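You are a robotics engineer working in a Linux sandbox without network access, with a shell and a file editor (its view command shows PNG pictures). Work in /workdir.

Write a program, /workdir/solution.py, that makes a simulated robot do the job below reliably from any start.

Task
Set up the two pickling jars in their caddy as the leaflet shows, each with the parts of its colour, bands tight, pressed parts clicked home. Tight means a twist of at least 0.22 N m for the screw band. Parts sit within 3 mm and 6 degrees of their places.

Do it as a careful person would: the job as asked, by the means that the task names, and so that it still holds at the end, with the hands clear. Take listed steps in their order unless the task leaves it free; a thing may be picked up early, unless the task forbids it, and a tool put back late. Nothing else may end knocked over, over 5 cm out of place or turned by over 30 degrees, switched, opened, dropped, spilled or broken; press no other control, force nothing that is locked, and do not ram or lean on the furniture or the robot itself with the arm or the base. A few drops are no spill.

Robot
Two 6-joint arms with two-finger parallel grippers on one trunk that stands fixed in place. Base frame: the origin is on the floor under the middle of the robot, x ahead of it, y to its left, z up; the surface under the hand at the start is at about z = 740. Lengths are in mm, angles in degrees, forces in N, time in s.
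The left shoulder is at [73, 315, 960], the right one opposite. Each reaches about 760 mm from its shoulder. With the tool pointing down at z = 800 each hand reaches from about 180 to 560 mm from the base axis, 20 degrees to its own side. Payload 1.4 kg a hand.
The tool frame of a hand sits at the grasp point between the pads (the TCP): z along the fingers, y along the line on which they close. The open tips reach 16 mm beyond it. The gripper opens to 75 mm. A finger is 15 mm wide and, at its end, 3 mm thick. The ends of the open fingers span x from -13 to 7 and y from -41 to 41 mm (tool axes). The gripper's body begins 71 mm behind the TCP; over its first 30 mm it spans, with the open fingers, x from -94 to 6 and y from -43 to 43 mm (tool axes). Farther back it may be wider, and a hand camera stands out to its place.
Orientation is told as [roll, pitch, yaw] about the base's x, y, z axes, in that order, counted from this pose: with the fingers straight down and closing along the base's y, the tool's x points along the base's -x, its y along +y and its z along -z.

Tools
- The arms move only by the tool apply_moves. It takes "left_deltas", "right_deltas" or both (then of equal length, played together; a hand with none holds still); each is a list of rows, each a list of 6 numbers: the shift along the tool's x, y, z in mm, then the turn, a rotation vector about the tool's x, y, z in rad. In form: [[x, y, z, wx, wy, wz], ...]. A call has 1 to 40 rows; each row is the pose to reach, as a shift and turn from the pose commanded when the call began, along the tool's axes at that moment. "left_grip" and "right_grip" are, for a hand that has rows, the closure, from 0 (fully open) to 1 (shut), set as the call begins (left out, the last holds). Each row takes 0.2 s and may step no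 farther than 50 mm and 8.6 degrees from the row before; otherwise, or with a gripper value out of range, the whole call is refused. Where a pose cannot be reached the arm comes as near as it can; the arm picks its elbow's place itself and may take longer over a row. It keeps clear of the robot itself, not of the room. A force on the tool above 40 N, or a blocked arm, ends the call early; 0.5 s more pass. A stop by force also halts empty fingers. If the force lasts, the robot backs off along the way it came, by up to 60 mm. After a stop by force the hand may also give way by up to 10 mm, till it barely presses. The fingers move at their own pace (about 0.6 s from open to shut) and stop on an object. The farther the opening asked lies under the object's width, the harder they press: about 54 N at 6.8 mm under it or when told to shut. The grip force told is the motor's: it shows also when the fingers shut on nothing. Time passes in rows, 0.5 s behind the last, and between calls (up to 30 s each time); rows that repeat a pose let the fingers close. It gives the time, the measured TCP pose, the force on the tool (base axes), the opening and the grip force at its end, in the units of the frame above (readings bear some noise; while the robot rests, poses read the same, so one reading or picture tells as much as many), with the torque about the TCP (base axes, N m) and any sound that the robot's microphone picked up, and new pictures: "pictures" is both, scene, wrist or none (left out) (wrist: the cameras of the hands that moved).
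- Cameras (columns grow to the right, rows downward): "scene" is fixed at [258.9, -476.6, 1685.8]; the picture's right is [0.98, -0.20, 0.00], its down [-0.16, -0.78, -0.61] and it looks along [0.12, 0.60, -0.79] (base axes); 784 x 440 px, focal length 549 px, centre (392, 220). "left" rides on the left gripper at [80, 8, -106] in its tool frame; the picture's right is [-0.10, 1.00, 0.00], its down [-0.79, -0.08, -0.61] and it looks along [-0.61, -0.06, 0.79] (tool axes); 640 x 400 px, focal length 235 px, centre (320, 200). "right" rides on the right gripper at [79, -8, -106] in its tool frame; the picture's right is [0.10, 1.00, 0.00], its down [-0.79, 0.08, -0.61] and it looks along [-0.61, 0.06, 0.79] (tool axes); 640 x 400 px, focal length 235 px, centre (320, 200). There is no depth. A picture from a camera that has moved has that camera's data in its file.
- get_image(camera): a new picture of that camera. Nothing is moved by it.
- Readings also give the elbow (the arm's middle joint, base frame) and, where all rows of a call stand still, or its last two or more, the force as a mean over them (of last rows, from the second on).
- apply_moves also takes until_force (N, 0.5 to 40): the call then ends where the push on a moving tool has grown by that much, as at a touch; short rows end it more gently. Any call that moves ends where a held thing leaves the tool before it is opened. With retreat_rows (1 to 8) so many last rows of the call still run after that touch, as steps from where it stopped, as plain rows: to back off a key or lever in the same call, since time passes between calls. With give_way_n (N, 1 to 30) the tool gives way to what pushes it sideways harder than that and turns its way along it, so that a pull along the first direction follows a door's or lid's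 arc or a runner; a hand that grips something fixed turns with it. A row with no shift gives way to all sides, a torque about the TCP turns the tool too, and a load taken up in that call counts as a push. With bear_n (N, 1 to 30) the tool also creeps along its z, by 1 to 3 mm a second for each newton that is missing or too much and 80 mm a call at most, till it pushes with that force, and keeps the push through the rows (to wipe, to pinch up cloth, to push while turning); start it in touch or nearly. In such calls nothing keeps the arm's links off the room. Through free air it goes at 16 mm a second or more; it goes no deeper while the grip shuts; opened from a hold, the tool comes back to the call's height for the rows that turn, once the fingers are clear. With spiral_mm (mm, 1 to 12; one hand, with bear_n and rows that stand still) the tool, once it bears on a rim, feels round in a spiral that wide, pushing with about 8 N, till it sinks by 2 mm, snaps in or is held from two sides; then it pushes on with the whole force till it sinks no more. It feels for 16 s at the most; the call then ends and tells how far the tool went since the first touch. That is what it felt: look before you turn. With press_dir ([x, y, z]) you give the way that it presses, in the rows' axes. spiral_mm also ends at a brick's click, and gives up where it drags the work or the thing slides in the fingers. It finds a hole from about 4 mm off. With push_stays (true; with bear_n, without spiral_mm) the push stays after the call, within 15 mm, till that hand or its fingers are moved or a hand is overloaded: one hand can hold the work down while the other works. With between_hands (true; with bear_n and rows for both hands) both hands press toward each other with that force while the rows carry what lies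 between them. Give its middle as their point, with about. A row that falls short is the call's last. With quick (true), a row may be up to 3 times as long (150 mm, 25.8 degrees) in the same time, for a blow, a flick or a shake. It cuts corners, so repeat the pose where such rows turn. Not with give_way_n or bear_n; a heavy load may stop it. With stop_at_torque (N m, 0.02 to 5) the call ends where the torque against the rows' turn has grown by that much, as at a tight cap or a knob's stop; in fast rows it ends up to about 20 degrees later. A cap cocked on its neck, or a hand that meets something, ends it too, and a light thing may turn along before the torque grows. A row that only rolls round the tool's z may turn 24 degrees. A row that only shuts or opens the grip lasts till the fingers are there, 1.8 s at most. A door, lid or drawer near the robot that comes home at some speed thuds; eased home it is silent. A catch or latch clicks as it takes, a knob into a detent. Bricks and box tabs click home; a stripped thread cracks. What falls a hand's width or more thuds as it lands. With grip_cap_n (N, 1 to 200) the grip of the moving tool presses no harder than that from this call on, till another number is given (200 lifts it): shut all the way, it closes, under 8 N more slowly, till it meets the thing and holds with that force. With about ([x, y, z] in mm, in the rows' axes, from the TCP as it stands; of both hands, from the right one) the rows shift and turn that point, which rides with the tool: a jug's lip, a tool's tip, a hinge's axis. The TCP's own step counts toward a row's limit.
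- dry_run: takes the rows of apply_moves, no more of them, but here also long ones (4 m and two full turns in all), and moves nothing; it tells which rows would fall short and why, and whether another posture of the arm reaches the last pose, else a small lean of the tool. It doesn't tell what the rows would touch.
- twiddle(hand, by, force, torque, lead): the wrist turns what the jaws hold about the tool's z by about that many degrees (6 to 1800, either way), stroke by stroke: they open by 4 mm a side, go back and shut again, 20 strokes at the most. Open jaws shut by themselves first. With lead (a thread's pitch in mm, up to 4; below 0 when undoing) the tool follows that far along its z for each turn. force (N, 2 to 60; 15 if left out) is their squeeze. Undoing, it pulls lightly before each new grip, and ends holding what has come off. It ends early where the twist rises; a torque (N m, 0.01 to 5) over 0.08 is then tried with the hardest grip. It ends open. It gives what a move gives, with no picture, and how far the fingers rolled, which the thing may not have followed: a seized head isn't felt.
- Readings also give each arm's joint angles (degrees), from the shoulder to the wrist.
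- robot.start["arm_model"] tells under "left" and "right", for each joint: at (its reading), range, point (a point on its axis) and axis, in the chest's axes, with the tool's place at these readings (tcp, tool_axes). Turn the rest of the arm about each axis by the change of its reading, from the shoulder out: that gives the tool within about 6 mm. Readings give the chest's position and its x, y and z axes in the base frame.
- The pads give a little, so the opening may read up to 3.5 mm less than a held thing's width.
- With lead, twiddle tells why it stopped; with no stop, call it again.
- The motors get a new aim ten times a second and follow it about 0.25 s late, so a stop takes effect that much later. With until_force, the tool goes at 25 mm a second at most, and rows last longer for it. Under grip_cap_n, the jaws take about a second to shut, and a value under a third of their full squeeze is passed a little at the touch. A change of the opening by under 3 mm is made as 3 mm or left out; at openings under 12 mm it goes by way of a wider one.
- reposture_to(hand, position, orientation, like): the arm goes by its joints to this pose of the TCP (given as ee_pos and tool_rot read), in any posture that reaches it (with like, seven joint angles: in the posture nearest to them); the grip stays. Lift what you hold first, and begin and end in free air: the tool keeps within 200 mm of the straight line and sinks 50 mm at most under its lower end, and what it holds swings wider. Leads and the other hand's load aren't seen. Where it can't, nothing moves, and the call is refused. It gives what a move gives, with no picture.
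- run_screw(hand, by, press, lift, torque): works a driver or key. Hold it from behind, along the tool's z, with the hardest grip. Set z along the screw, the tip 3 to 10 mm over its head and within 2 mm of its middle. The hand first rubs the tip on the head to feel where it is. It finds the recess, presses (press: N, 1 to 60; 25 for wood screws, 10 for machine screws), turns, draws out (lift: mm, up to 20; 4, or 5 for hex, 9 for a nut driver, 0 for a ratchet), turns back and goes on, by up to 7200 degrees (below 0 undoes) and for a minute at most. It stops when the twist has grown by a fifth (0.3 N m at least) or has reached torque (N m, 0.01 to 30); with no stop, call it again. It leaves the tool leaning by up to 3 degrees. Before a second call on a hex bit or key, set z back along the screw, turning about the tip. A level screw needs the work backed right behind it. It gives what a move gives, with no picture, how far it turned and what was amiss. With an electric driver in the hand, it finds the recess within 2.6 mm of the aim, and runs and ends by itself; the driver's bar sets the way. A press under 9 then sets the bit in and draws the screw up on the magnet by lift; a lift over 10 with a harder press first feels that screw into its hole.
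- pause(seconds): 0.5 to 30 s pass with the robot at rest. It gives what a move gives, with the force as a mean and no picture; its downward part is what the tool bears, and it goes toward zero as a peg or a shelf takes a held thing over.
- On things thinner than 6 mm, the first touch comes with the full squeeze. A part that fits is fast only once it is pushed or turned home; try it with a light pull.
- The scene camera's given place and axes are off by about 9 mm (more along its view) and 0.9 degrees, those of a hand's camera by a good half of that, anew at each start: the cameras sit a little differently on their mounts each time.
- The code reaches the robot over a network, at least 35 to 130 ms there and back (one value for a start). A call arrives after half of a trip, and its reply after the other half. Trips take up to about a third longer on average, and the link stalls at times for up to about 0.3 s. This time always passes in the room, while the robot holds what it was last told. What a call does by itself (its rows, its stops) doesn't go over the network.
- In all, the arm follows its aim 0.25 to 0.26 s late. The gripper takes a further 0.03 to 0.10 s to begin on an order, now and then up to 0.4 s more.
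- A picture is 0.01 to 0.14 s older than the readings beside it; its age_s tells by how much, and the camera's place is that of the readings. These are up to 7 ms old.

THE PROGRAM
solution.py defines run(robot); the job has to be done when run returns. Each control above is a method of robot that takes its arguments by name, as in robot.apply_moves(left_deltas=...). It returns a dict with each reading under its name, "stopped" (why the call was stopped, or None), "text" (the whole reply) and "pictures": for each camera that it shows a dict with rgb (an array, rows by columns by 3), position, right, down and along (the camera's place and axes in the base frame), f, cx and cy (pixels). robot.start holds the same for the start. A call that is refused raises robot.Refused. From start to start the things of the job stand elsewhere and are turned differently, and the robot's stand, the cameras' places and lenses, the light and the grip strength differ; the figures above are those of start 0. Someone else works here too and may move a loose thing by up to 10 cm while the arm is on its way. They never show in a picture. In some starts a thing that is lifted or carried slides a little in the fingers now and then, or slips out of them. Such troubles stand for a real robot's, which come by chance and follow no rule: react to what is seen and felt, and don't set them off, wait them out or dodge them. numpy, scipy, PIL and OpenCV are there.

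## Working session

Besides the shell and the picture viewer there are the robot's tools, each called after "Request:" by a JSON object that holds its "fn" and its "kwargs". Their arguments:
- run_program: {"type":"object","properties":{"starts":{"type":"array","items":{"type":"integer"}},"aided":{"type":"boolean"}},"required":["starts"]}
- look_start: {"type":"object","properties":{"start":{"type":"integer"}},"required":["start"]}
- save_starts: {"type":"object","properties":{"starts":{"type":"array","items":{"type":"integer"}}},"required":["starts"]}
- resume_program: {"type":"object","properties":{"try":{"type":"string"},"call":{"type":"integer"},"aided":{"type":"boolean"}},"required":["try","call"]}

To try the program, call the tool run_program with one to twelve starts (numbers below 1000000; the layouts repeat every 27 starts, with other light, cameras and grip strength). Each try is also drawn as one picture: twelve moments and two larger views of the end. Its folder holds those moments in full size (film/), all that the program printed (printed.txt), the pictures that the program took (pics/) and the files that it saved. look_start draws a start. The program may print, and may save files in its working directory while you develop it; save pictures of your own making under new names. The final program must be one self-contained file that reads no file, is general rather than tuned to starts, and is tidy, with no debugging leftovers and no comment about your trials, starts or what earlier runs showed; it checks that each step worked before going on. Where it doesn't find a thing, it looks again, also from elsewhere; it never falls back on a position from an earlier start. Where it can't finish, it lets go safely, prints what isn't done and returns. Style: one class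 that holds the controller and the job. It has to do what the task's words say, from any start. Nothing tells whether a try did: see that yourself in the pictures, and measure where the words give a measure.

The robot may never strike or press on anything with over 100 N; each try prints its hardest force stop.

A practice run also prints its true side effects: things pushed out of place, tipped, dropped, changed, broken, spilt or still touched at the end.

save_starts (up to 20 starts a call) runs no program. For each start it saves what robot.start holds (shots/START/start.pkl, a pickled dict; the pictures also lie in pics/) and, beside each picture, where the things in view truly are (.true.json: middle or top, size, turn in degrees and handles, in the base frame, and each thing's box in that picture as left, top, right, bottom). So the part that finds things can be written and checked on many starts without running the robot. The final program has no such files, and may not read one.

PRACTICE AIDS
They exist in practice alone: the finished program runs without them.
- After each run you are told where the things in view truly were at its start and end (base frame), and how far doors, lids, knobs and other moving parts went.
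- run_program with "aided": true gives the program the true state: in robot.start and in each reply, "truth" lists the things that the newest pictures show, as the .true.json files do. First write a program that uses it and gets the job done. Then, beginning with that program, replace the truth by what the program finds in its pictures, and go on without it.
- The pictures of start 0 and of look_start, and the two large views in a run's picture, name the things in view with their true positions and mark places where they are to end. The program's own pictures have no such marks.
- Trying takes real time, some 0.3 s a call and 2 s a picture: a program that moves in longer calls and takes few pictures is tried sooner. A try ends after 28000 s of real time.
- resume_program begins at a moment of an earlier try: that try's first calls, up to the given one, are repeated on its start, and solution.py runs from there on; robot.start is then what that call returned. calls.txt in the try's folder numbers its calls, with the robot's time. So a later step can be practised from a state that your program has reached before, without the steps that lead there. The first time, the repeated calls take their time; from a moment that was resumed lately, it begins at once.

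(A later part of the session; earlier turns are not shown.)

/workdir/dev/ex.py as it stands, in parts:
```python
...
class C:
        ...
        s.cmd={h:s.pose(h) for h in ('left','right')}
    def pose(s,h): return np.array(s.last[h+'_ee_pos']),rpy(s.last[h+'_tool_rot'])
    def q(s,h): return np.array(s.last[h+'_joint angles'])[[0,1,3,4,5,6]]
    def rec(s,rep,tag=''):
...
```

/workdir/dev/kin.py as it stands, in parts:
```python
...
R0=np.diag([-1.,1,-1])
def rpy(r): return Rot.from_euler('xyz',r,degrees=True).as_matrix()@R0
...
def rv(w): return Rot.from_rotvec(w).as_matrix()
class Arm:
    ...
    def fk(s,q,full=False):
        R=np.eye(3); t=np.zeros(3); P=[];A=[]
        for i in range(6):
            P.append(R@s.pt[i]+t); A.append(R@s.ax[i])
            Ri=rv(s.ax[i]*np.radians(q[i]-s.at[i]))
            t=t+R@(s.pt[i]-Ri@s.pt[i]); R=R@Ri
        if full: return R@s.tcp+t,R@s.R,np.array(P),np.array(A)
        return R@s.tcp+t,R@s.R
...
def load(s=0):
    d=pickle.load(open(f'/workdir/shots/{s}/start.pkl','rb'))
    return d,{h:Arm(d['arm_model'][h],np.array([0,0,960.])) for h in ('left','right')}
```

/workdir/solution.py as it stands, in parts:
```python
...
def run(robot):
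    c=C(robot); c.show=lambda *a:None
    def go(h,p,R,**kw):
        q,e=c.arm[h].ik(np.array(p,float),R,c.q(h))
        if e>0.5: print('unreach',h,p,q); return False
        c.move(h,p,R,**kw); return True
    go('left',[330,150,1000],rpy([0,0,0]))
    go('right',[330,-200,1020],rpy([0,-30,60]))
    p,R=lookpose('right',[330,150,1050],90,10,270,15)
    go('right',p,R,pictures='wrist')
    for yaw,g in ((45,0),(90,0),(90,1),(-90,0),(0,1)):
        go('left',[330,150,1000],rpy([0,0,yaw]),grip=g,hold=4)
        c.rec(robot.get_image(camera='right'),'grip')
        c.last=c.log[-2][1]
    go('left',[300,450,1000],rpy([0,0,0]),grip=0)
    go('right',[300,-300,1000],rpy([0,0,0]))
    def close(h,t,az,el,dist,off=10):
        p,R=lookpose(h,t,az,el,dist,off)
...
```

View /workdir/v/a.png

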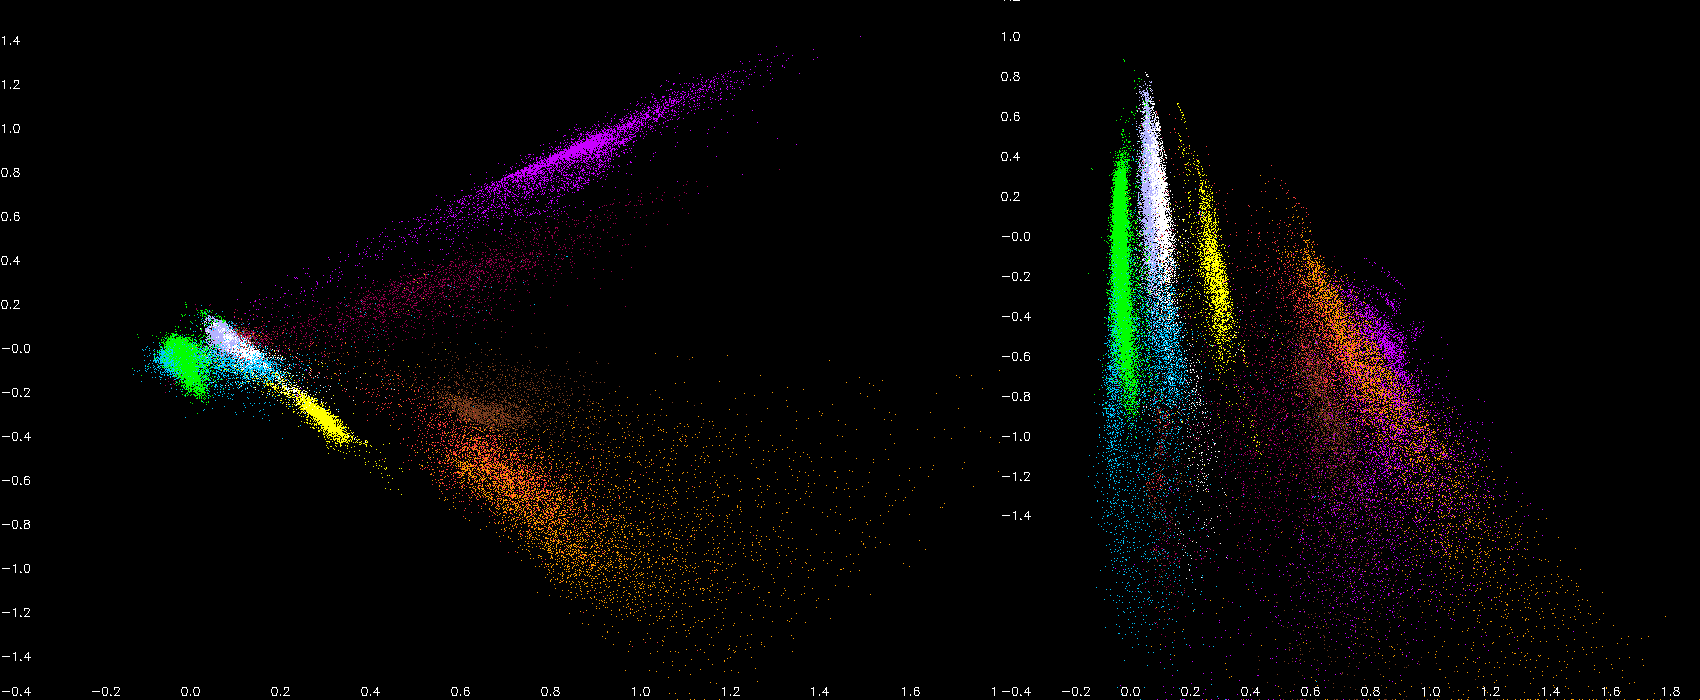

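```bash
cd /workdir; cat > dev/vis.py <<'E'
import numpy as np, cv2
from types import SimpleNamespace as NS
from scipy.spatial.transform import Rotation as Rot
from kin import rv
def solid(profile,core=(0,0),at=(0,0),kind='body'):
    r,z=np.array(profile,float).T
    return NS(r=r,z=z,zi=z+1e-4*np.arange(len(z)),core=np.array(core,float),at=np.array(at,float),kind=kind)
def shapes(g):
    S={}
    S['lid']=[solid([(g.lid_pr-1.5,0),(g.lid_pr,g.lid_z0),(25,g.lid_z0),(25,g.lid_z1),(g.lid_br,g.lid_z1),(g.lid_br,18)]),solid([(g.lid_hr,-1),(g.lid_hr,17),(g.lid_cr,18)],kind='hole')]
    S['weight']=[solid([(g.w_r0,0),(20,g.w_z0),(20,g.w_z1),(g.w_kr,g.w_z1),(g.w_kr,g.w_z2),(g.w_kr-2,27.5)])]
    S['cap']=[solid([(g.c_r,0),(g.c_r,g.c_z),(10,14)])]
    S['grommet']=[solid([(g.g_r0,0),(g.g_r1,2),(g.g_r1,g.g_z),(11,g.g_z),(11,17)]),solid([(g.g_hr-1,-1),(g.g_hr-1,16),(g.g_hr,17)],kind='hole')]
    S['bell']=[solid([(11,0),(11,g.b_z),(6,30)])]
    S['band']=[solid([(g.s_r,0),(g.s_r,g.s_z),(g.s_r1,15)]),solid([(25.5,-1),(25.5,13),(g.s_hr,13),(g.s_hr,15)],kind='hole')]
    S['airlock']=[solid([(g.a_sr-1,0),(g.a_sr,1),(g.a_sr,g.a_z0),(g.a_r0,g.a_z0),(16.5,g.a_z1),(16.5,g.a_z2),(g.a_tr,g.a_z2),(g.a_tr,g.a_z3)])]
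    S['tamper']=[solid([(11,0),(11,g.t_z0),(g.t_r1,g.t_z1),(g.t_r1,g.t_z2),(g.t_r2,g.t_z3),(g.t_r2,g.t_z4),(g.t_r3,104)])]
    S['holder']=[solid([(g.h_r0,0),(g.h_r0,g.h_z0),(g.h_r1,g.h_z1)]),solid([(g.h_hr,11),(g.h_hr,g.h_z1)],kind='hole')]
    S['block']=[solid([(0,0),(0,g.k_z)],(g.k_a,g.k_b)),solid([(g.k_hr,5),(g.k_hr,g.k_z)],kind='hole')]
    S['caddy']=[solid([(0,0),(0,34)],(125,55)),solid([(g.d_hr,10),(g.d_hr,34)],at=(0,g.d_hy),kind='hole')]
    for sg in (-1,1):
        S['caddy'].append(solid([(2,g.d_z0),(2,34-g.d_ch),(2+g.d_ch,34)],(g.d_a-2,g.d_a-2),(sg*g.d_x,g.d_y),'hole'))
        S['caddy'].append(solid([(0,34.1)],(g.d_ta,g.d_tb),(sg*g.d_x,g.d_ty),'mark'))
    S['jar']=[solid([(g.j_cr,g.j_z0),(g.j_cr,g.j_z1)],(g.j_a-g.j_cr,g.j_a-g.j_cr))]
    return S
G0=dict(lid_pr=20,lid_z0=4,lid_z1=7,lid_br=11.5,lid_hr=7.2,lid_cr=8.2,w_r0=18,w_z0=2,w_z1=10,w_kr=6,w_z2=26,c_r=19.5,c_z=12,g_r0=5.5,g_r1=7,g_z=8,g_hr=5,b_z=29,
 s_r=29,s_z=13,s_r1=27,s_hr=20,a_sr=3.7,a_z0=12,a_r0=8,a_z1=16,a_z2=20,a_tr=4,a_z3=48,t_z0=35,t_z1=48,t_r1=6.5,t_z2=74,t_z3=84,t_r2=9,t_z4=99,t_r3=6,
 h_r0=24,h_z0=12,h_r1=17,h_z1=40,h_hr=12,k_a=25,k_b=25,k_z=24,k_hr=4.5,d_hr=12,d_hy=0,d_z0=8,d_ch=2,d_a=30.5,d_x=68,d_y=0,d_ta=25,d_tb=7,d_ty=-44,j_cr=4,j_z0=5,j_z1=76,j_a=26)
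def radial(s,P):
    d=np.abs(P[...,:2]-s.at)-s.core
    return np.hypot(*np.moveaxis(np.maximum(d,0),-1,0))+np.minimum(d.max(-1),0)
def inside(shape,P,tol=0.15):
    res=np.zeros(P.shape[:-1],bool); z=P[...,2]
    for s in shape:
        if s.kind=='body': res|=(radial(s,P)<np.interp(z,s.zi,s.r)-tol)&(z>s.z[0]+tol)&(z<s.z[-1]-tol)
        elif s.kind=='hole': res&=~((radial(s,P)<np.interp(z,s.zi,s.r)+tol)&(z>s.z[0]-tol))
    return res
def outline(shape,eye,step,ref=None):
    """points, tangents of creases and limbs in the thing's frame"""
    X=[];T=[]
    for s,s0 in zip(shape,ref or shape):
        a,b=s.core
        for i,(r,z) in enumerate(zip(s.r,s.z)):
            r0=s0.r[i]
            if s.kind=='hole' and s0.z[i]<0: continue
            if s0.core[0]==0:
                n=int(np.clip(2*np.pi*r0/step,10,72)); f=np.arange(n)*2*np.pi/n
                X.append(np.c_[s.at[0]+r*np.cos(f),s.at[1]+r*np.sin(f),np.full(n,z)]); T.append(np.c_[-np.sin(f),np.cos(f),0*f])
            else:
                for k in (0,1):
                    n=int(np.clip(2*s0.core[k]/step,4,40)); t=(np.arange(n)+.5)/n*2-1
                    for sg in (-1,1):
                        P=np.zeros((n,3)); P[:,k]=t*s.core[k]; P[:,1-k]=sg*(s.core[1-k]+r); P[:,:2]+=s.at; P[:,2]=z
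                        X.append(P); T.append(np.tile(np.eye(3)[k],(n,1)))
        if s.kind!='body': continue
        for i in range(len(s.r)-1):
            dr,dz=s.r[i+1]-s.r[i],s.z[i+1]-s.z[i]; dz0=s0.z[i+1]-s0.z[i]
            if dz0<2.5: continue
            n=int(np.clip(dz0/step,1,20)); t=(np.arange(n)+.5)/n
            r=s.r[i]+t*dr; z=s.z[i]+t*dz
            if s0.core[0]==0:
                e=eye[:2]-s.at; rho=np.hypot(*e); az=np.arctan2(e[1],e[0])
                c=(s0.r[i]+(s0.r[i+1]-s0.r[i])/dz0*(eye[2]-s0.z[i]))/max(rho,1e-6)
                if abs(c)>=1: continue
                for f in (az+np.arccos(c),az-np.arccos(c)):
                    X.append(np.c_[s.at[0]+r*np.cos(f),s.at[1]+r*np.sin(f),z]); T.append(np.tile([dr*np.cos(f),dr*np.sin(f),dz],(n,1))/np.hypot(dr,dz))
            else:
                for sx in (-1,1):
                    for sy in (-1,1):
                        if s0.r[i]>0 and (sx*eye[0]>s0.core[0])==(sy*eye[1]>s0.core[1]): continue
                        X.append(np.c_[sx*(a+r*.707),sy*(b+r*.707),z]); T.append(np.tile([0,0,1.],(n,1)))
    return np.vstack(X),np.vstack(T)
STEPS=np.r_[0.6,1.2,2:12:1.5,12:60:3,60:260:10]
def hidden(shape,X,eye):
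    d=eye-X; d/=np.linalg.norm(d,axis=1)[:,None]
    return inside(shape,X[:,None]+STEPS[:,None]*d[:,None]).any(1)
def view(P):
    v=NS(p=np.array(P['position'],float),R=Rot.from_matrix(np.c_[P['right'],P['down'],P['along']]).as_matrix(),f=P['f'],c=np.array([P['cx']-.5,P['cy']-.5]),rgb=P['rgb'],k1=0.)
    im=P['rgb'].astype(np.float32)
    L=np.log(cv2.GaussianBlur(im,(0,0),0.7)+4); a=L[...,0]-L[...,1]; b=L[...,2]-L[...,1]
    m=(a<0.0)&(b<-0.05)&(im[...,1]>60)
    a0,b0=(np.median(a[m]),np.median(b[m])) if m.sum()>2000 else (-0.06,-0.2)
    v.a,v.b,v.l=a-a0,b-b0,L.mean(2)
    v.feat=np.sqrt(im+2)
    return v
def proj(v,X):
    c=(X-v.p)@v.R; u=c[...,:2]/np.maximum(c[...,2:],1)
    return u*(1+v.k1*np.minimum((u**2).sum(-1,keepdims=True),4))*v.f+v.c
def sample(img,uv): return cv2.remap(img,uv[...,0].astype(np.float32),uv[...,1].astype(np.float32),cv2.INTER_LINEAR,borderMode=cv2.BORDER_REPLICATE)
def strength(v,uv,n,offs):
    t=np.c_[-n[:,1],n[:,0]]
    o=np.r_[offs[0]-1.0,offs[0]-.5,offs,offs[-1]+.5,offs[-1]+1.0]
    pr=sum(sample(v.feat,uv[:,None]+o[:,None]*n[:,None]+k*t[:,None]) for k in (-1,0,1))/3
    d=pr[:,4:]+pr[:,3:-1]-pr[:,1:-3]-pr[:,:-4]
    lum=d.mean(-1,keepdims=True)
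    return np.sqrt(lum[...,0]**2+4*((d-lum)**2).mean(-1))/2
def edges_of(v,things,th,px=3.5):
    eye=(v.p-th.p)@th.R; dist=np.linalg.norm(eye)
    step=px*dist/v.f
    X,T=outline(th.shape,eye,step); idx=np.arange(len(X))
    W=X@th.R.T+th.p; uv=proj(v,W); H,Wd=v.a.shape
    ok=((W-v.p)@v.R[:,2]>20)&(uv[:,0]>4)&(uv[:,0]<Wd-5)&(uv[:,1]>4)&(uv[:,1]<H-5)
    if hasattr(v,'mask'): ok&=sample(v.mask,uv[None])[0]==0
    idx=idx[ok]
    if len(idx): idx=idx[~hidden(th.shape,X[idx],eye)]
    for o in things:
        if o is not th and len(idx) and np.linalg.norm(o.p-th.p)<260:
            idx=idx[~hidden(o.shape,(W[idx]-o.p)@o.R,(v.p-o.p)@o.R)]
    t=proj(v,W[idx]+0.1*T[idx]@th.R.T)-uv[idx]; t/=np.linalg.norm(t,axis=1)[:,None]+1e-9
    return NS(th=th,idx=idx,X=X[idx],uv=uv[idx],n=np.c_[t[:,1],-t[:,0]],eye=eye,step=step,ref=th.shape)
def match(v,e,rng=2.5,shift=(0,0)):
    offs=np.arange(-rng-.5,rng+.6,.5); uv=e.uv+shift
    s=strength(v,uv,e.n,offs)
    pk=(s[:,1:-1]>=s[:,:-2])&(s[:,1:-1]>=s[:,2:])
    sc=pk*np.minimum(s[:,1:-1],1.5)*np.exp(-.5*(offs[1:-1]/(0.6*rng))**2)
    k=sc.argmax(1)+1; i=np.arange(len(k)); a,b,c=s[i,k-1],s[i,k],s[i,k+1]
    d=offs[k]+.5*np.clip(.5*(a-c)/np.minimum(a-2*b+c,-1e-6),-.5,.5)
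    e.hit=uv+d[:,None]*e.n; e.w=(sc.max(1)>0)*np.clip((b-0.25)/0.6,0,1)
def coarse(v,e,R=8):
    offs=np.arange(-1.5*R,1.5*R+.1,.5); s=np.minimum(strength(v,e.uv,e.n,offs),1.5)
    g=np.arange(-R,R+.1,1.); sh=np.stack(np.meshgrid(g,g),-1).reshape(-1,2)
    k=np.rint((e.n@sh.T-offs[0])*2).astype(int)
    sc=np.take_along_axis(s,k,1).mean(0); j=sc.argmax()
    return sh[j],sc[j]
def draw(v,es,k=3,hits=True):
    im=cv2.resize(v.rgb,None,fx=k,fy=k,interpolation=cv2.INTER_CUBIC)
    for e in es:
        for p in e.uv: cv2.circle(im,tuple(np.rint((p+.5)*k-.5).astype(int).tolist()),1,(0,255,255),-1)
    return im
E
cat > dev/cal1.py <<'E'
import sys,pickle,copy
from vis import *
from kin import *
from scipy.optimize import least_squares
np.set_printoptions(precision=2,suppress=True,linewidth=200)
S=shapes(NS(**G0))
def world0():
    T=[]
    def add(k,x,y,yaw=0,z=740,name=None): T.append(NS(kind=k,shape=S[k],p=np.array([x,y,z],float),R=rv([0,0,np.radians(yaw)]),name=name))
    add('caddy',471,171,-91); add('jar',686,474,-69,name='c'); add('jar',558,-9,159)
    add('weight',525,356);add('weight',303,-118);add('lid',357,602,name='p');add('lid',443,-283,name='o');add('bell',546,430);add('bell',315,64)
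    add('tamper',274,202,z=751);add('holder',274,202);add('band',314,306);add('band',443,-15);add('grommet',594,525,name='p');add('grommet',345,233,name='o');add('cap',304,416,name='p')
    return T
def gmask(v):
    m=(np.exp(v.l)<75)&(np.abs(v.a-0.1)<0.2); m[:150]=0
    m=cv2.morphologyEx(m.astype(np.uint8),cv2.MORPH_OPEN,np.ones((3,3)))
    n,lab=cv2.connectedComponents(m); return lab
def handmask(h):
    m=np.zeros((400,640),np.uint8)
    P=np.array([(160,0),(440,0),(445,40),(500,105),(385,232),(372,226),(372,82),(315,82),(315,115),(245,118),(260,242),(245,242),(106,100),(165,40)]) if h=='left' else np.array([(490,0),(205,0),(205,45),(153,92),(262,222),(275,218),(275,68),(338,68),(338,102),(410,105),(385,232),(402,232),(544,87),(490,35)])
    cv2.fillPoly(m,[np.array([639,399])-P],1); return cv2.dilate(m,np.ones((13,13)))
def refine(v,T,its=(3,2.5,2,1.5)):
    for rng in its:
        es=[e for e in (edges_of(v,T,t) for t in T if t.kind!='jar') if len(e.idx)>6]
        for e in es: match(v,e,rng)
        solve(v,es)
    return es
def solve(v,es):
    W=np.vstack([e.X@e.th.R.T+e.th.p for e in es]); hit=np.vstack([e.hit for e in es]); n=np.vstack([e.n for e in es]); w=np.concatenate([e.w for e in es])
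    p0,Ra=v.p.copy(),v.R.copy()
    def res(x):
        v.p=p0+x[:3]; v.R=rv(x[3:]/300)@Ra
        return np.r_[w*((proj(v,W)-hit)*n).sum(1),x/20]
    r=least_squares(res,np.zeros(6),loss='cauchy',f_scale=0.6); rr=res(r.x)
    v.rms=np.sqrt(np.mean(np.minimum(rr[:-6][w>0.5]**2,4))); v.n=(w>.5).sum(); v.H=r.jac.T@r.jac
def initial(v,T,rot0):
    # search the camera's rotation by colour overlap
    best=None; Ra=v.R.copy()
    pts=np.array([t.p+[0,0,10] for t in T if t.kind in('lid','grommet','cap','weight','bell')]+[T[0].p+T[0].R@[x,y,34] for x in(-115,0,115) for y in (-45,45)])
    out=np.array([T[0].p+T[0].R@[x,y,z] for x,y,z in[(-140,0,17),(140,0,17),(-80,-70,0),(80,-70,0),(-80,75,34),(80,75,34)]])
    m=cv2.GaussianBlur(np.clip((v.a-0.03)/0.08,0,1).astype(np.float32),(0,0),3); m[v.mask>0]=0.3
    g=np.radians(np.arange(-7,7.1,1.))
    for a in g:
        for b in g:
            for c in g[4:-4:2]:
                v.R=Ra@rv([a,b,c]); 
                def f(P):
                    uv=proj(v,P); ok=(uv[:,0]>0)&(uv[:,0]<639)&(uv[:,1]>0)&(uv[:,1]<399)
                    return np.where(ok,sample(m,uv[None])[0],0.3).sum()
                sc=f(pts)-f(out)-np.linalg.norm(np.array([a,b,c])-rot0)*8
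                if best is None or sc>best[0]: best=(sc,v.R)
    v.R=best[1]
def fitpic(P,h,T,rot0):
    v=view(P); v.mask=handmask(h); v.p0,v.R0=v.p.copy(),v.R.copy()
    initial(v,T,rot0)
    for R in (12,6,3):
        es=[e for e in (edges_of(v,T,t) for t in T if t.kind!='jar') if len(e.idx)>12]
        if not es: return None,None
        for e in es:
            sh,sc=coarse(v,e,R); match(v,e,2,sh)
        solve(v,es)
    es=refine(v,T)
    return v,es
if __name__=='__main__':
    run=sys.argv[1]; L=pickle.load(open(f'/workdir/runs/{run}/log.pkl','rb')); T=world0(); out=[]
    for i,(tag,r) in enumerate(L):
        for h in ('left','right'):
            if h in r.get('pictures',{}) and f'{h}_ee_pos' in r:
                v,es=fitpic(r['pictures'][h],h,T,np.zeros(3))
                if v is None: continue
                dr=np.degrees(Rot.from_matrix(v.R0.T@v.R).as_rotvec())
                print(i,h,'dp',v.p-v.p0,'dr(cam)',dr,'rms %.2f'%v.rms,v.n,len(es))
                cv2.imwrite(f'/workdir/v/f_{run}_{i}_{h}.png',draw(v,es,2)[::-1,::-1,::-1])
                out.append(dict(i=i,h=h,p=v.p,R=v.R,p0=v.p0,R0=v.R0,H=v.H,rms=v.rms,n=v.n,ne=len(es),q=np.array(r[h+'_joint angles'])[[0,1,3,4,5,6]],tp=np.array(r[h+'_ee_pos']),tR=rpy(r[h+'_tool_rot'])))
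    pickle.dump(out,open(f'/workdir/dev/poses_{run}.pkl','wb'))
E
cd dev; export OMP_NUM_THREADS=1; (time python3 cal1.py 005_start0 > o0.txt) 2>&1 | grep real & python3 cal1.py 005_start27 > o27.txt; wait; cat o0.txt
```

```text
real	0m26.626s
0 left dp [ 5.19 -8.21  0.34] dr(cam) [ 0.78  0.99 -1.68] rms 0.59 538 11
0 right dp [7.22 6.14 6.54] dr(cam) [3.74 2.72 1.51] rms 0.61 318 5
1 left dp [ 0.96 -7.82 -0.82] dr(cam) [ 0.75  1.36 -1.73] rms 0.50 455 7
2 left dp [ 0.71 -6.69  1.29] dr(cam) [ 1.07  1.69 -1.75] rms 0.62 751 12
3 left dp [7.31 1.28 0.13] dr(cam) [-0.15  2.51 -0.81] rms 0.49 211 4
4 left dp [ 5.77 -4.81 -0.97] dr(cam) [ 0.16  1.93 -0.87] rms 0.51 363 6
5 left dp [ 1.12 -4.88 -1.73] dr(cam) [ 0.38  1.98 -1.02] rms 0.59 757 10
6 left dp [ 7.1  -0.11 -0.96] dr(cam) [-0.98  2.73 -0.84] rms 0.58 473 7
7 left dp [ 0.47 -5.14  1.23] dr(cam) [ 0.48  2.9  -0.61] rms 0.60 604 4
8 left dp [ 5.94 -4.75 -1.22] dr(cam) [-0.41  2.65 -0.16] rms 0.63 418 4
9 left dp [ 4.67 -1.61 -2.33] dr(cam) [-0.63  2.63 -0.54] rms 0.61 766 11
10 left dp [-2.48 -6.27  3.83] dr(cam) [ 1.47  1.25 -1.58] rms 0.55 605 7
11 left dp [-1.16 -7.01  0.69] dr(cam) [ 0.84  0.64 -1.94] rms 0.53 625 12
12 left dp [ 6.58  2.76 -5.29] dr(cam) [-1.93  1.74 -1.28] rms 0.58 686 7
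13 left dp [ 7.37 -2.2  -0.64] dr(cam) [-0.43  2.55 -0.71] rms 0.48 293 6
14 left dp [ 1.68 -4.81  0.94] dr(cam) [ 0.49  2.03 -1.15] rms 0.57 722 11
15 left dp [ 0.22 -5.32  1.13] dr(cam) [ 1.26  1.66 -1.05] rms 0.63 695 6
16 left dp [ 2.67 -7.07  0.88] dr(cam) [ 0.88  1.73 -1.27] rms 0.62 782 10
17 left dp [ 5.05 -6.71 -0.97] dr(cam) [ 0.65  1.22 -1.36] rms 0.52 507 7
18 left dp [-2.35 -3.02  1.36] dr(cam) [ 1.17  1.46 -1.51] rms 0.59 703 8
19 left dp [ 8.37  3.18 -5.14] dr(cam) [-2.19  1.77 -1.11] rms 0.60 707 11
20 left dp [-0.61 -4.31  0.6 ] dr(cam) [ 0.78  2.07 -0.7 ] rms 0.57 731 10
21 left dp [-6.51 -1.87 -0.81] dr(cam) [ 0.92  2.44 -0.84] rms 0.53 423 4
22 left dp [-5.19 -3.44  0.08] dr(cam) [ 1.19  1.41 -1.13] rms 0.59 688 8
23 left dp [-4.51 -3.22 -0.45] dr(cam) [ 1.05  1.95 -0.99] rms 0.55 649 7
24 left dp [ 6.38 -2.84 -0.4 ] dr(cam) [-0.35  2.35 -0.71] rms 0.49 277 6
25 left dp [-0.36 -8.23  0.29] dr(cam) [ 0.91  0.53 -2.42] rms 0.56 679 13
26 left dp [ 2.28 -4.62 -1.01] dr(cam) [ 0.06  2.35 -0.92] rms 0.56 824 11
27 left dp [ 3.84 -7.97  0.61] dr(cam) [ 0.71  1.41 -1.33] rms 0.55 691 12
28 right dp [ 6.2  -0.43  7.33] dr(cam) [4.29 0.77 1.57] rms 0.58 844 14
29 right dp [15.68  5.08  7.1 ] dr(cam) [ 3.62 -2.01 -1.99] rms 0.46 102 2
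30 right dp [13.73 -3.08  7.56] dr(cam) [ 3.96 -0.98 -4.56] rms 0.42 93 1
31 right dp [ 6.8  -9.79  1.98] dr(cam) [ 5.31  1.61 -0.08] rms 0.55 525 11
32 right dp [2.53 1.72 3.8 ] dr(cam) [4.06 1.82 2.22] rms 0.59 735 12
33 right dp [ 5.88 -1.98  5.01] dr(cam) [4.89 0.64 0.09] rms 0.62 576 11
34 right dp [11.86 -7.78 -4.67] dr(cam) [ 2.25 -3.46 -3.39] rms 0.57 643 8
35 right dp [17.56 -1.53 -3.5 ] dr(cam) [ 0.59 -4.37 -4.66] rms 0.54 301 4
36 right dp [ 7.29 -5.92  5.61] dr(cam) [5.38 0.38 0.12] rms 0.57 545 11
37 right dp [ 3.29 -7.5   0.2 ] dr(cam) [3.51 3.2  2.5 ] rms 0.61 567 8
38 right dp [17.49 -3.9  -1.33] dr(cam) [ 1.55 -3.91 -4.91] rms 0.57 293 4
39 right dp [ 7.71 -5.16 -2.66] dr(cam) [ 3.1  -2.65 -3.01] rms 0.63 607 5
40 right dp [ 3.82 -1.14  3.9 ] dr(cam) [ 4.8   1.14 -1.08] rms 0.60 377 3
41 right dp [12.65 14.3  10.16] dr(cam) [ 1.46 -3.89 -2.95] rms 0.59 161 3
42 right dp [ 5.29 -4.29  3.4 ] dr(cam) [ 4.99 -0.36 -0.45] rms 0.63 636 7
43 right dp [ 8.92 -3.8   2.59] dr(cam) [ 4.38 -0.98 -2.92] rms 0.60 432 5
44 right dp [14.26 -0.99  1.27] dr(cam) [ 2.4  -3.63 -3.95] rms 0.65 306 4
45 right dp [11.98 -1.75  0.76] dr(cam) [ 3.34 -3.4  -2.14] rms 0.63 364 4
46 right dp [11.43 -9.83 -6.68] dr(cam) [ 2.26 -3.03 -4.12] rms 0.60 837 12
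47 right dp [ 9.84 -1.68 -6.  ] dr(cam) [ 0.99 -3.67 -2.86] rms 0.60 475 5
48 right dp [  5.57 -11.22  -1.65] dr(cam) [ 5.22  1.79 -0.86] rms 0.67 666 7
49 right dp [13.76 -2.02  1.66] dr(cam) [ 2.69 -3.29 -4.5 ] rms 0.62 208 3
50 right dp [ 9.15 -5.01  3.59] dr(cam) [ 4.54 -0.81 -1.32] rms 0.59 483 8
51 right dp [10.84 -7.81 -5.12] dr(cam) [ 0.88 -3.3  -3.12] rms 0.59 447 4
52 right dp [  6.56 -13.23  -1.73] dr(cam) [ 5.34 -0.19  0.86] rms 0.64 810 11
53 right dp [ 12.16 -15.71  -6.7 ] dr(cam) [ 1.3  -2.45 -4.2 ] rms 0.57 472 4
54 right dp [9.54 8.65 0.48] dr(cam) [2.76 3.82 2.25] rms 0.59 310 5
```

View /workdir/v/f_005_start0_16_left.png

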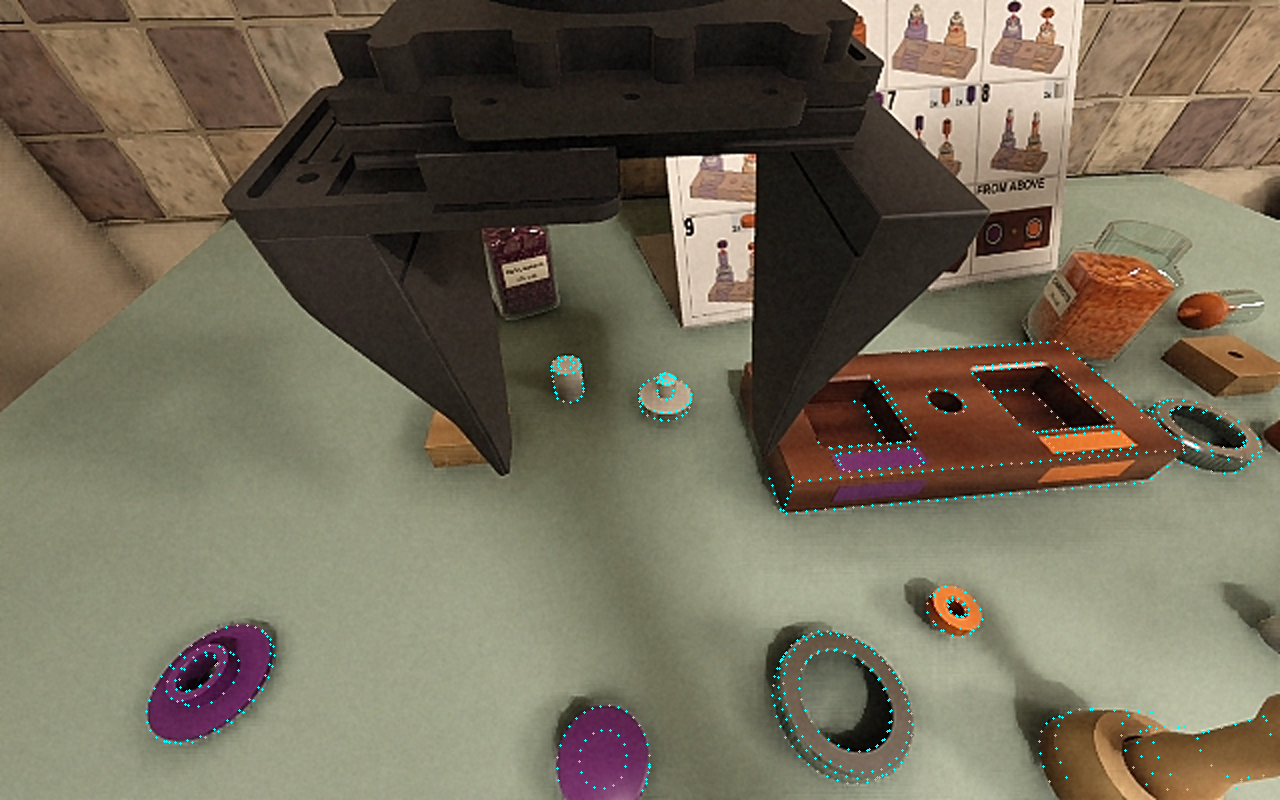

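```bash
cd /workdir/dev; cat > ba.py <<'E'
import sys,pickle,json,os
from cal1 import *
import scipy.sparse as sp, scipy.sparse.linalg as spl
G=dict(G0)
if os.path.exists('geo.json'): G.update(json.load(open('geo.json')))
PRE=dict(lid='lid_',weight='w_',cap='c_',grommet='g_',bell='b_',band='s_',airlock='a_',tamper='t_',holder='h_',block='k_',caddy='d_',jar='j_')
def world():
    T=world0()
    for t in T: t.sig=np.array([.3,.3,1e-3,1e-5,1e-5,0.005 if t.kind in('caddy','jar') else 1e-5])
    def add(k,p,R,sig): T.append(NS(kind=k,p=np.array(p,float),R=R,sig=np.array(sig),name=None))
    add('cap',[418,-92,740],np.eye(3),[9,9,1e-3,1e-5,1e-5,1e-5])
    add('block',[492,-106,740],rv([0,0,0.]),[9,9,1e-3,1e-5,1e-5,1]); add('block',[490,482,740],rv([0,0,-0.]),[9,9,1e-3,1e-5,1e-5,1])
    for c,d in (([579,216,756.5],-100+180),([570,-153,756.5],92+180)):
        R=rv([0,0,np.radians(d)])@rv([0,np.pi/2,0]); add('airlock',np.array(c)-30*R[:,2],R,[1,1,.1,.01,.01,.02])
    for t in T: t.p00,t.R00=t.p.copy(),t.R.copy()
    return T
def setshape(T):
    S=shapes(NS(**G))
    for t in T: t.shape=S[t.kind]
def ba(V,T,rng,intr,shape=True):
    keys=list(G); setshape(T); S1={}
    for k in keys:
        g=dict(G); g[k]+=.01; S1[k]=shapes(NS(**g))
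    nI=4*len(intr); oT=len(keys)+nI; oV=oT+6*len(T); N=oV+6*len(V)
    H=np.zeros((N,N)); b=np.zeros(N); tot=[]
    for iv,v in enumerate(V):
        I=intr[v.cam]; v.f,v.k1,v.c=I[0],I[1],I[2:].copy(); v.es=[]
        for it,t in enumerate(T):
            if np.linalg.norm(t.p-v.p)>(600 if t.kind=='caddy' else 450) or (v.close and t.name=='c'): continue
            e=edges_of(v,T,t)
            if len(e.idx)<8: continue
            match(v,e,rng); v.es.append(e)
            W=e.X@t.R.T+t.p; uv=proj(v,W); r=((uv-e.hit)*e.n).sum(1)
            D=np.stack([((proj(v,W+.01*a)-uv)*e.n).sum(1)/.01 for a in np.eye(3)],1)
            cols=[];J=[]
            if shape:
              for ik,k in enumerate(keys):
                if k.startswith(PRE[t.kind]):
                    X1=outline(S1[k][t.kind],e.eye,e.step,t.shape)[0][e.idx]; J.append((D*((X1-e.X)@t.R.T)).sum(1)/.01); cols.append(ik)
            u=(uv-v.c)/v.f; o=len(keys)+4*list(intr).index(v.cam)
            J+=[(u*e.n).sum(1),(u*e.n).sum(1)*(u**2).sum(1)*v.f,e.n[:,0],e.n[:,1]]; cols+=list(range(o,o+4))
            J=np.c_[np.array(J).T,D,np.cross(W-t.p,D),-D,-np.cross(W-v.p,D)]; cols+=list(range(oT+6*it,oT+6*it+6))+list(range(oV+6*iv,oV+6*iv+6))
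            w=e.w/(1+(r/.5)**2)/.6**2*(0.3 if t.kind in('jar','holder') else 1)
            H[np.ix_(cols,cols)]+=J.T@(J*w[:,None]); b[cols]-=J.T@(w*r); tot.append(r[e.w>.5])
        s=slice(oV+6*iv,oV+6*iv+6); v.H=H[s,s].copy(); H[s,s]+=np.diag([1/100]*3+[1/.05**2]*3)
    for ik,k in enumerate(keys): H[ik,ik]+=1/.3**2
    for i in range(len(intr)):
        o=len(keys)+4*i; H[o:o+4,o:o+4]+=np.diag([1/25,1/.05**2,1/25,1/25])
    for it,t in enumerate(T):
        s=slice(oT+6*it,oT+6*it+6); H[s,s]+=np.diag(1/t.sig**2); b[s]-=np.r_[t.p-t.p00,Rot.from_matrix(t.R@t.R00.T).as_rotvec()]/t.sig**2
    x=np.linalg.solve(H,b)
    for ik,k in enumerate(keys): G[k]+=x[ik]
    for i,c in enumerate(intr): intr[c]+=x[len(keys)+4*i:][:4]
    for it,t in enumerate(T): d=x[oT+6*it:][:6]; t.p=t.p+d[:3]; t.R=rv(d[3:])@t.R
    for iv,v in enumerate(V): d=x[oV+6*iv:][:6]; v.p=v.p+d[:3]; v.R=rv(d[3:])@v.R
    tot=np.concatenate(tot); print(rng,len(tot),'med %.3f'%np.median(np.abs(tot)),flush=True); setshape(T)
if __name__=='__main__':
    T=world(); setshape(T); V=[]; intr={}
    for run in ('005_start0','005_start27'):
        L=pickle.load(open(f'/workdir/runs/{run}/log.pkl','rb'))
        for o in pickle.load(open(f'poses_{run}.pkl','rb')):
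            if o['n']<250 or o['rms']>0.75: continue
            v=view(L[o['i']][1]['pictures'][o['h']]); v.mask=handmask(o['h']); v.p,v.R=o['p'],o['R']; v.o=o; v.run=run; v.cam=run[4:]+o['h']; v.close=False; del v.a,v.b,v.l; v.a=v.mask; V.append(v)
            intr[v.cam]=np.array([235.3,0,319.5,199.5])
        del L
    # blocks: search yaw and place
    for t in T:
        if t.kind=='block' or t is T[16]:
            best=None; vs=[v for v in V if np.linalg.norm(v.p-t.p)<400][::3]
            for yaw in (range(0,90,8) if t.kind=='block' else [0]):
                for dx in range(-12,13,4):
                    for dy in range(-16,17,4):
                        t.p=t.p00+[dx,dy,0]; t.R=rv([0,0,np.radians(yaw)]); sc=0
                        for v in vs[:6]:
                            e=edges_of(v,[],t,7)
                            if len(e.idx): sc+=np.minimum(strength(v,e.uv,e.n,np.array([-1,-.5,0,.5,1])).max(1),1.5).sum()
                        if best is None or sc>best[0]: best=(sc,t.p,t.R)
            t.p,t.R=best[1:]; t.p00,t.R00=t.p.copy(),t.R.copy(); print(t.kind,t.p,Rot.from_matrix(t.R).as_rotvec()*57.3)
    for rng in (3,3,2.5,2.5,2,2,1.5,1.5): ba(V,T,rng,intr)
    print(intr); print({k:round(float(v),1) for k,v in G.items()})
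    for t in T: print(t.kind,t.p,t.p-t.p00,Rot.from_matrix(t.R@t.R00.T).as_rotvec()*57.3)
    json.dump(G,open('geo.json','w'))
    pickle.dump((T,[dict(v.o,p=v.p,R=v.R,H=v.H,run=v.run) for v in V],intr),open('ba.pkl','wb'))
E
export OMP_NUM_THREADS=1; time python3 ba.py
```

```text
cap [430. -88. 740.] [0. 0. 0.]
block [ 504. -102.  740.] [0. 0. 0.]
block [502. 498. 740.] [ 0.    0.   88.01]
3 60508 med 0.487
3 60641 med 0.328
2.5 60045 med 0.252
2.5 60003 med 0.223
2 59005 med 0.211
2 59020 med 0.208
1.5 57717 med 0.198
1.5 57722 med 0.195
{'start0left': array([234.74,  -0.  , 319.37, 199.29]), 'start0right': array([234.95,  -0.  , 319.52, 199.49]), 'start27left': array([234.09,  -0.  , 319.35, 198.82]), 'start27right': array([235.11,  -0.  , 319.38, 199.58])}
{'lid_pr': 21.0, 'lid_z0': 5.4, 'lid_z1': 7.3, 'lid_br': 11.9, 'lid_hr': 8.4, 'lid_cr': 7.9, 'w_r0': 18.8, 'w_z0': 2.0, 'w_z1': 8.7, 'w_kr': 6.8, 'w_z2': 25.6, 'c_r': 19.5, 'c_z': 12.4, 'g_r0': 5.4, 'g_r1': 7.0, 'g_z': 8.8, 'g_hr': 4.7, 'b_z': 28.8, 's_r': 29.0, 's_z': 12.7, 's_r1': 28.1, 's_hr': 20.3, 'a_sr': 3.4, 'a_z0': 13.0, 'a_r0': 7.3, 'a_z1': 18.3, 'a_z2': 21.9, 'a_tr': 4.1, 'a_z3': 49.3, 't_z0': 31.9, 't_z1': 45.8, 't_r1': 6.9, 't_z2': 69.7, 't_z3': 80.7, 't_r2': 11.0, 't_z4': 97.9, 't_r3': 7.1, 'h_r0': 24.0, 'h_z0': 10.9, 'h_r1': 17.6, 'h_z1': 39.6, 'h_hr': 11.5, 'k_a': 24.1, 'k_b': 24.0, 'k_z': 21.5, 'k_hr': 3.9, 'd_hr': 10.4, 'd_hy': -0.1, 'd_z0': 10.1, 'd_ch': 2.1, 'd_a': 29.9, 'd_x': 68.1, 'd_y': -0.2, 'd_ta': 28.4, 'd_tb': 6.9, 'd_ty': -43.7, 'j_cr': 4.1, 'j_z0': 5.8, 'j_z1': 75.9, 'j_a': 25.5}
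caddy [471.35 171.39 740.  ] [0.35 0.39 0.  ] [0.   0.   0.41]
jar [686.02 474.12 740.  ] [ 0.02  0.12 -0.  ] [-0.    0.    0.03]
jar [558.54  -9.41 740.  ] [ 0.54 -0.41 -0.  ] [0.   0.   0.06]
weight [525.19 356.11 740.  ] [0.19 0.11 0.  ] [ 0. -0. -0.]
weight [ 302.8  -118.95  740.  ] [-0.2  -0.95  0.  ] [-0. -0. -0.]
lid [356.99 603.24 740.  ] [-0.01  1.24  0.  ] [0. 0. 0.]
lid [ 442.67 -284.28  740.  ] [-0.33 -1.28  0.  ] [-0. -0. -0.]
bell [546.8  430.42 740.  ] [0.8  0.42 0.  ] [0. 0. 0.]
bell [314.62  63.37 740.  ] [-0.38 -0.63  0.  ] [-0. -0. -0.]
tamper [273.45 202.18 751.  ] [-0.55  0.18  0.  ] [ 0. -0. -0.]
holder [273.45 202.16 740.  ] [-0.55  0.16  0.  ] [-0. -0.  0.]
band [313.62 305.66 740.  ] [-0.38 -0.34 -0.  ] [0. 0. 0.]
band [443.55 -15.86 740.  ] [ 0.55 -0.86 -0.  ] [0. 0. 0.]
grommet [594.05 525.9  740.  ] [ 0.05  0.9  -0.  ] [-0.  0.  0.]
grommet [345.   233.33 740.  ] [ 0.    0.33 -0.  ] [-0. -0.  0.]
cap [303.79 416.69 740.  ] [-0.21  0.69  0.  ] [-0.  0.  0.]
cap [428.35 -87.66 740.  ] [-1.65  0.34  0.  ] [ 0. -0. -0.]
block [ 505.44 -100.82  740.  ] [1.44 1.18 0.  ] [ 0.   -0.   -0.03]
block [505.23 500.72 740.  ] [3.23 2.72 0.  ] [ 0.   -0.    2.18]
airlock [574.57 186.64 756.47] [ 0.78  0.18 -0.03] [-0.23  0.04  0.71]
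airlock [ 569.2  -124.07  756.54] [ 0.25 -1.05  0.04] [-0.55 -0.02 -0.17]
real	1m0.754s
user	1m0.284s
sys	0m0.439s
```

```bash
cd /workdir/dev; cat > arm1.py <<'E'
import pickle,sys
from kin import *
from scipy.optimize import least_squares
np.set_printoptions(precision=2,suppress=True,linewidth=200)
T,O,intr=pickle.load(open('ba.pkl','rb')); A=load(0)[1]
def grav(arm,q):
    p,R,P,X=arm.fk(q,True)
    cm=[(P[1]+P[2])/2,(P[2]+P[3])/2,(P[3]+P[4])/2,P[5],p+R@[-44,0,-100]]; ms=[1.4,1.0,.45,.4,.7]
    return np.array([sum(m*np.cross(c-P[j],[0,0,-9.81e-3])@X[j] for k,(m,c) in enumerate(zip(ms,cm)) if k+1>=j) for j in range(6)])
for run in ('005_start0','005_start27'):
  L=pickle.load(open(f'/workdir/runs/{run}/log.pkl','rb'))
  for h in ('left','right'):
    D=[o for o in O if o['run']==run and o['h']==h]; arm=A[h]
    for o in D:
        o['tau']=grav(arm,o['q']); qp=np.array(L[max(o['i']-1,0)][1][h+'_joint angles'])[[0,1,3,4,5,6]]; o['dir']=np.sign(o['q']-qp)
        o['L']=np.linalg.cholesky(np.linalg.inv(np.linalg.inv(o['H'])*4+np.diag([.2**2]*3+[.001**2]*3)))
    def err(x,o,mode):
        dq=x[:6]+(x[12:18]*o['tau'] if 'c' in mode else 0)+(x[18:24]*o['dir'] if 'b' in mode else 0)+(x[24:30]*np.tanh(o['tau']/0.05) if 'g' in mode else 0)
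        p0,Ra=arm.fk(o['q']); p1,R1=arm.fk(o['q']+dq); dR=R1@Ra.T
        p=p1+dR@(o['p0']-p0)+R1@x[6:9]; R=R1@rv(np.radians(x[9:12]))@Ra.T@o['R0']
        return np.r_[o['p']-p,Rot.from_matrix(o['R']@R.T).as_rotvec()]
    for mode in ('','c','cb','cbg'):
        r=least_squares(lambda x:np.r_[np.concatenate([o['L'].T@err(x,o,mode) for o in D]),x[:6]/3,x[6:9]/4,x[9:12]/.6,x[12:]/1],np.zeros(30),loss='soft_l1')
        E=np.array([err(r.x,o,mode) for o in D])*[1,1,1,57.3,57.3,57.3]
        print(run,h,len(D),mode,'rms',np.sqrt((E**2).mean(0)),'off',r.x[:6],'mount',r.x[6:12]); 
        if mode: print('      comp',r.x[12:18],'back',r.x[18:24],'g',r.x[24:])
    if run=='005_start0' and h=='left': print(np.array([o['tau'] for o in D]).min(0),np.array([o['tau'] for o in D]).max(0))
E
python3 arm1.py
```

```text
005_start0 left 27  rms [1.2  2.16 0.62 0.15 0.19 0.13] off [ 0.2   0.33 -0.21  0.94  1.23  2.46] mount [-4.56 -0.81  0.98  0.09 -0.47  0.16]
005_start0 left 27 c rms [0.97 2.21 0.54 0.14 0.14 0.14] off [ 0.17  0.6  -1.52  1.32  1.25  2.46] mount [-3.86 -1.11  3.5   0.06 -0.62  0.16]
      comp [ 0.   -0.03  0.13  0.79  1.2  -0.  ] back [0. 0. 0. 0. 0. 0.] g [0. 0. 0. 0. 0. 0.]
005_start0 left 27 cb rms [0.75 1.93 0.56 0.13 0.14 0.07] off [ 0.22  0.61 -1.85  1.41  1.26  2.45] mount [-3.64 -1.19  3.59  0.07 -0.61  0.16]
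      comp [-0.   -0.02  0.17  0.75  1.13 -0.  ] back [-0.17 -0.03  0.01  0.02 -0.01 -0.03] g [0. 0. 0. 0. 0. 0.]
005_start0 left 27 cbg rms [0.78 1.86 0.58 0.13 0.14 0.07] off [ 0.22  0.48 -1.47  1.41  1.24  2.45] mount [-3.7  -1.14  3.7   0.06 -0.6   0.17]
      comp [-0.   -0.01  0.13  0.44  2.35 -0.  ] back [-0.17 -0.02  0.02 -0.   -0.03 -0.04] g [-0.    0.05 -0.15  0.14 -0.15 -0.08]
[ 0.    3.99  4.77 -0.17 -0.13 -0.  ] [ 0.   11.01  5.63  0.66  0.15  0.  ]Traceback (most recent call last):
  File "/workdir/dev/arm1.py", line 16, in <module>
    o['L']=np.linalg.cholesky(np.linalg.inv(np.linalg.inv(o['H'])*4+np.diag([.2**2]*3+[.001**2]*3)))
                                            ~~~~~~~~~~~~~^^^^^^^^
    ainv = _umath_linalg.inv(a, signature=signature)
    raise LinAlgError("Singular matrix")
numpy.linalg.LinAlgError: Singular matrix
```

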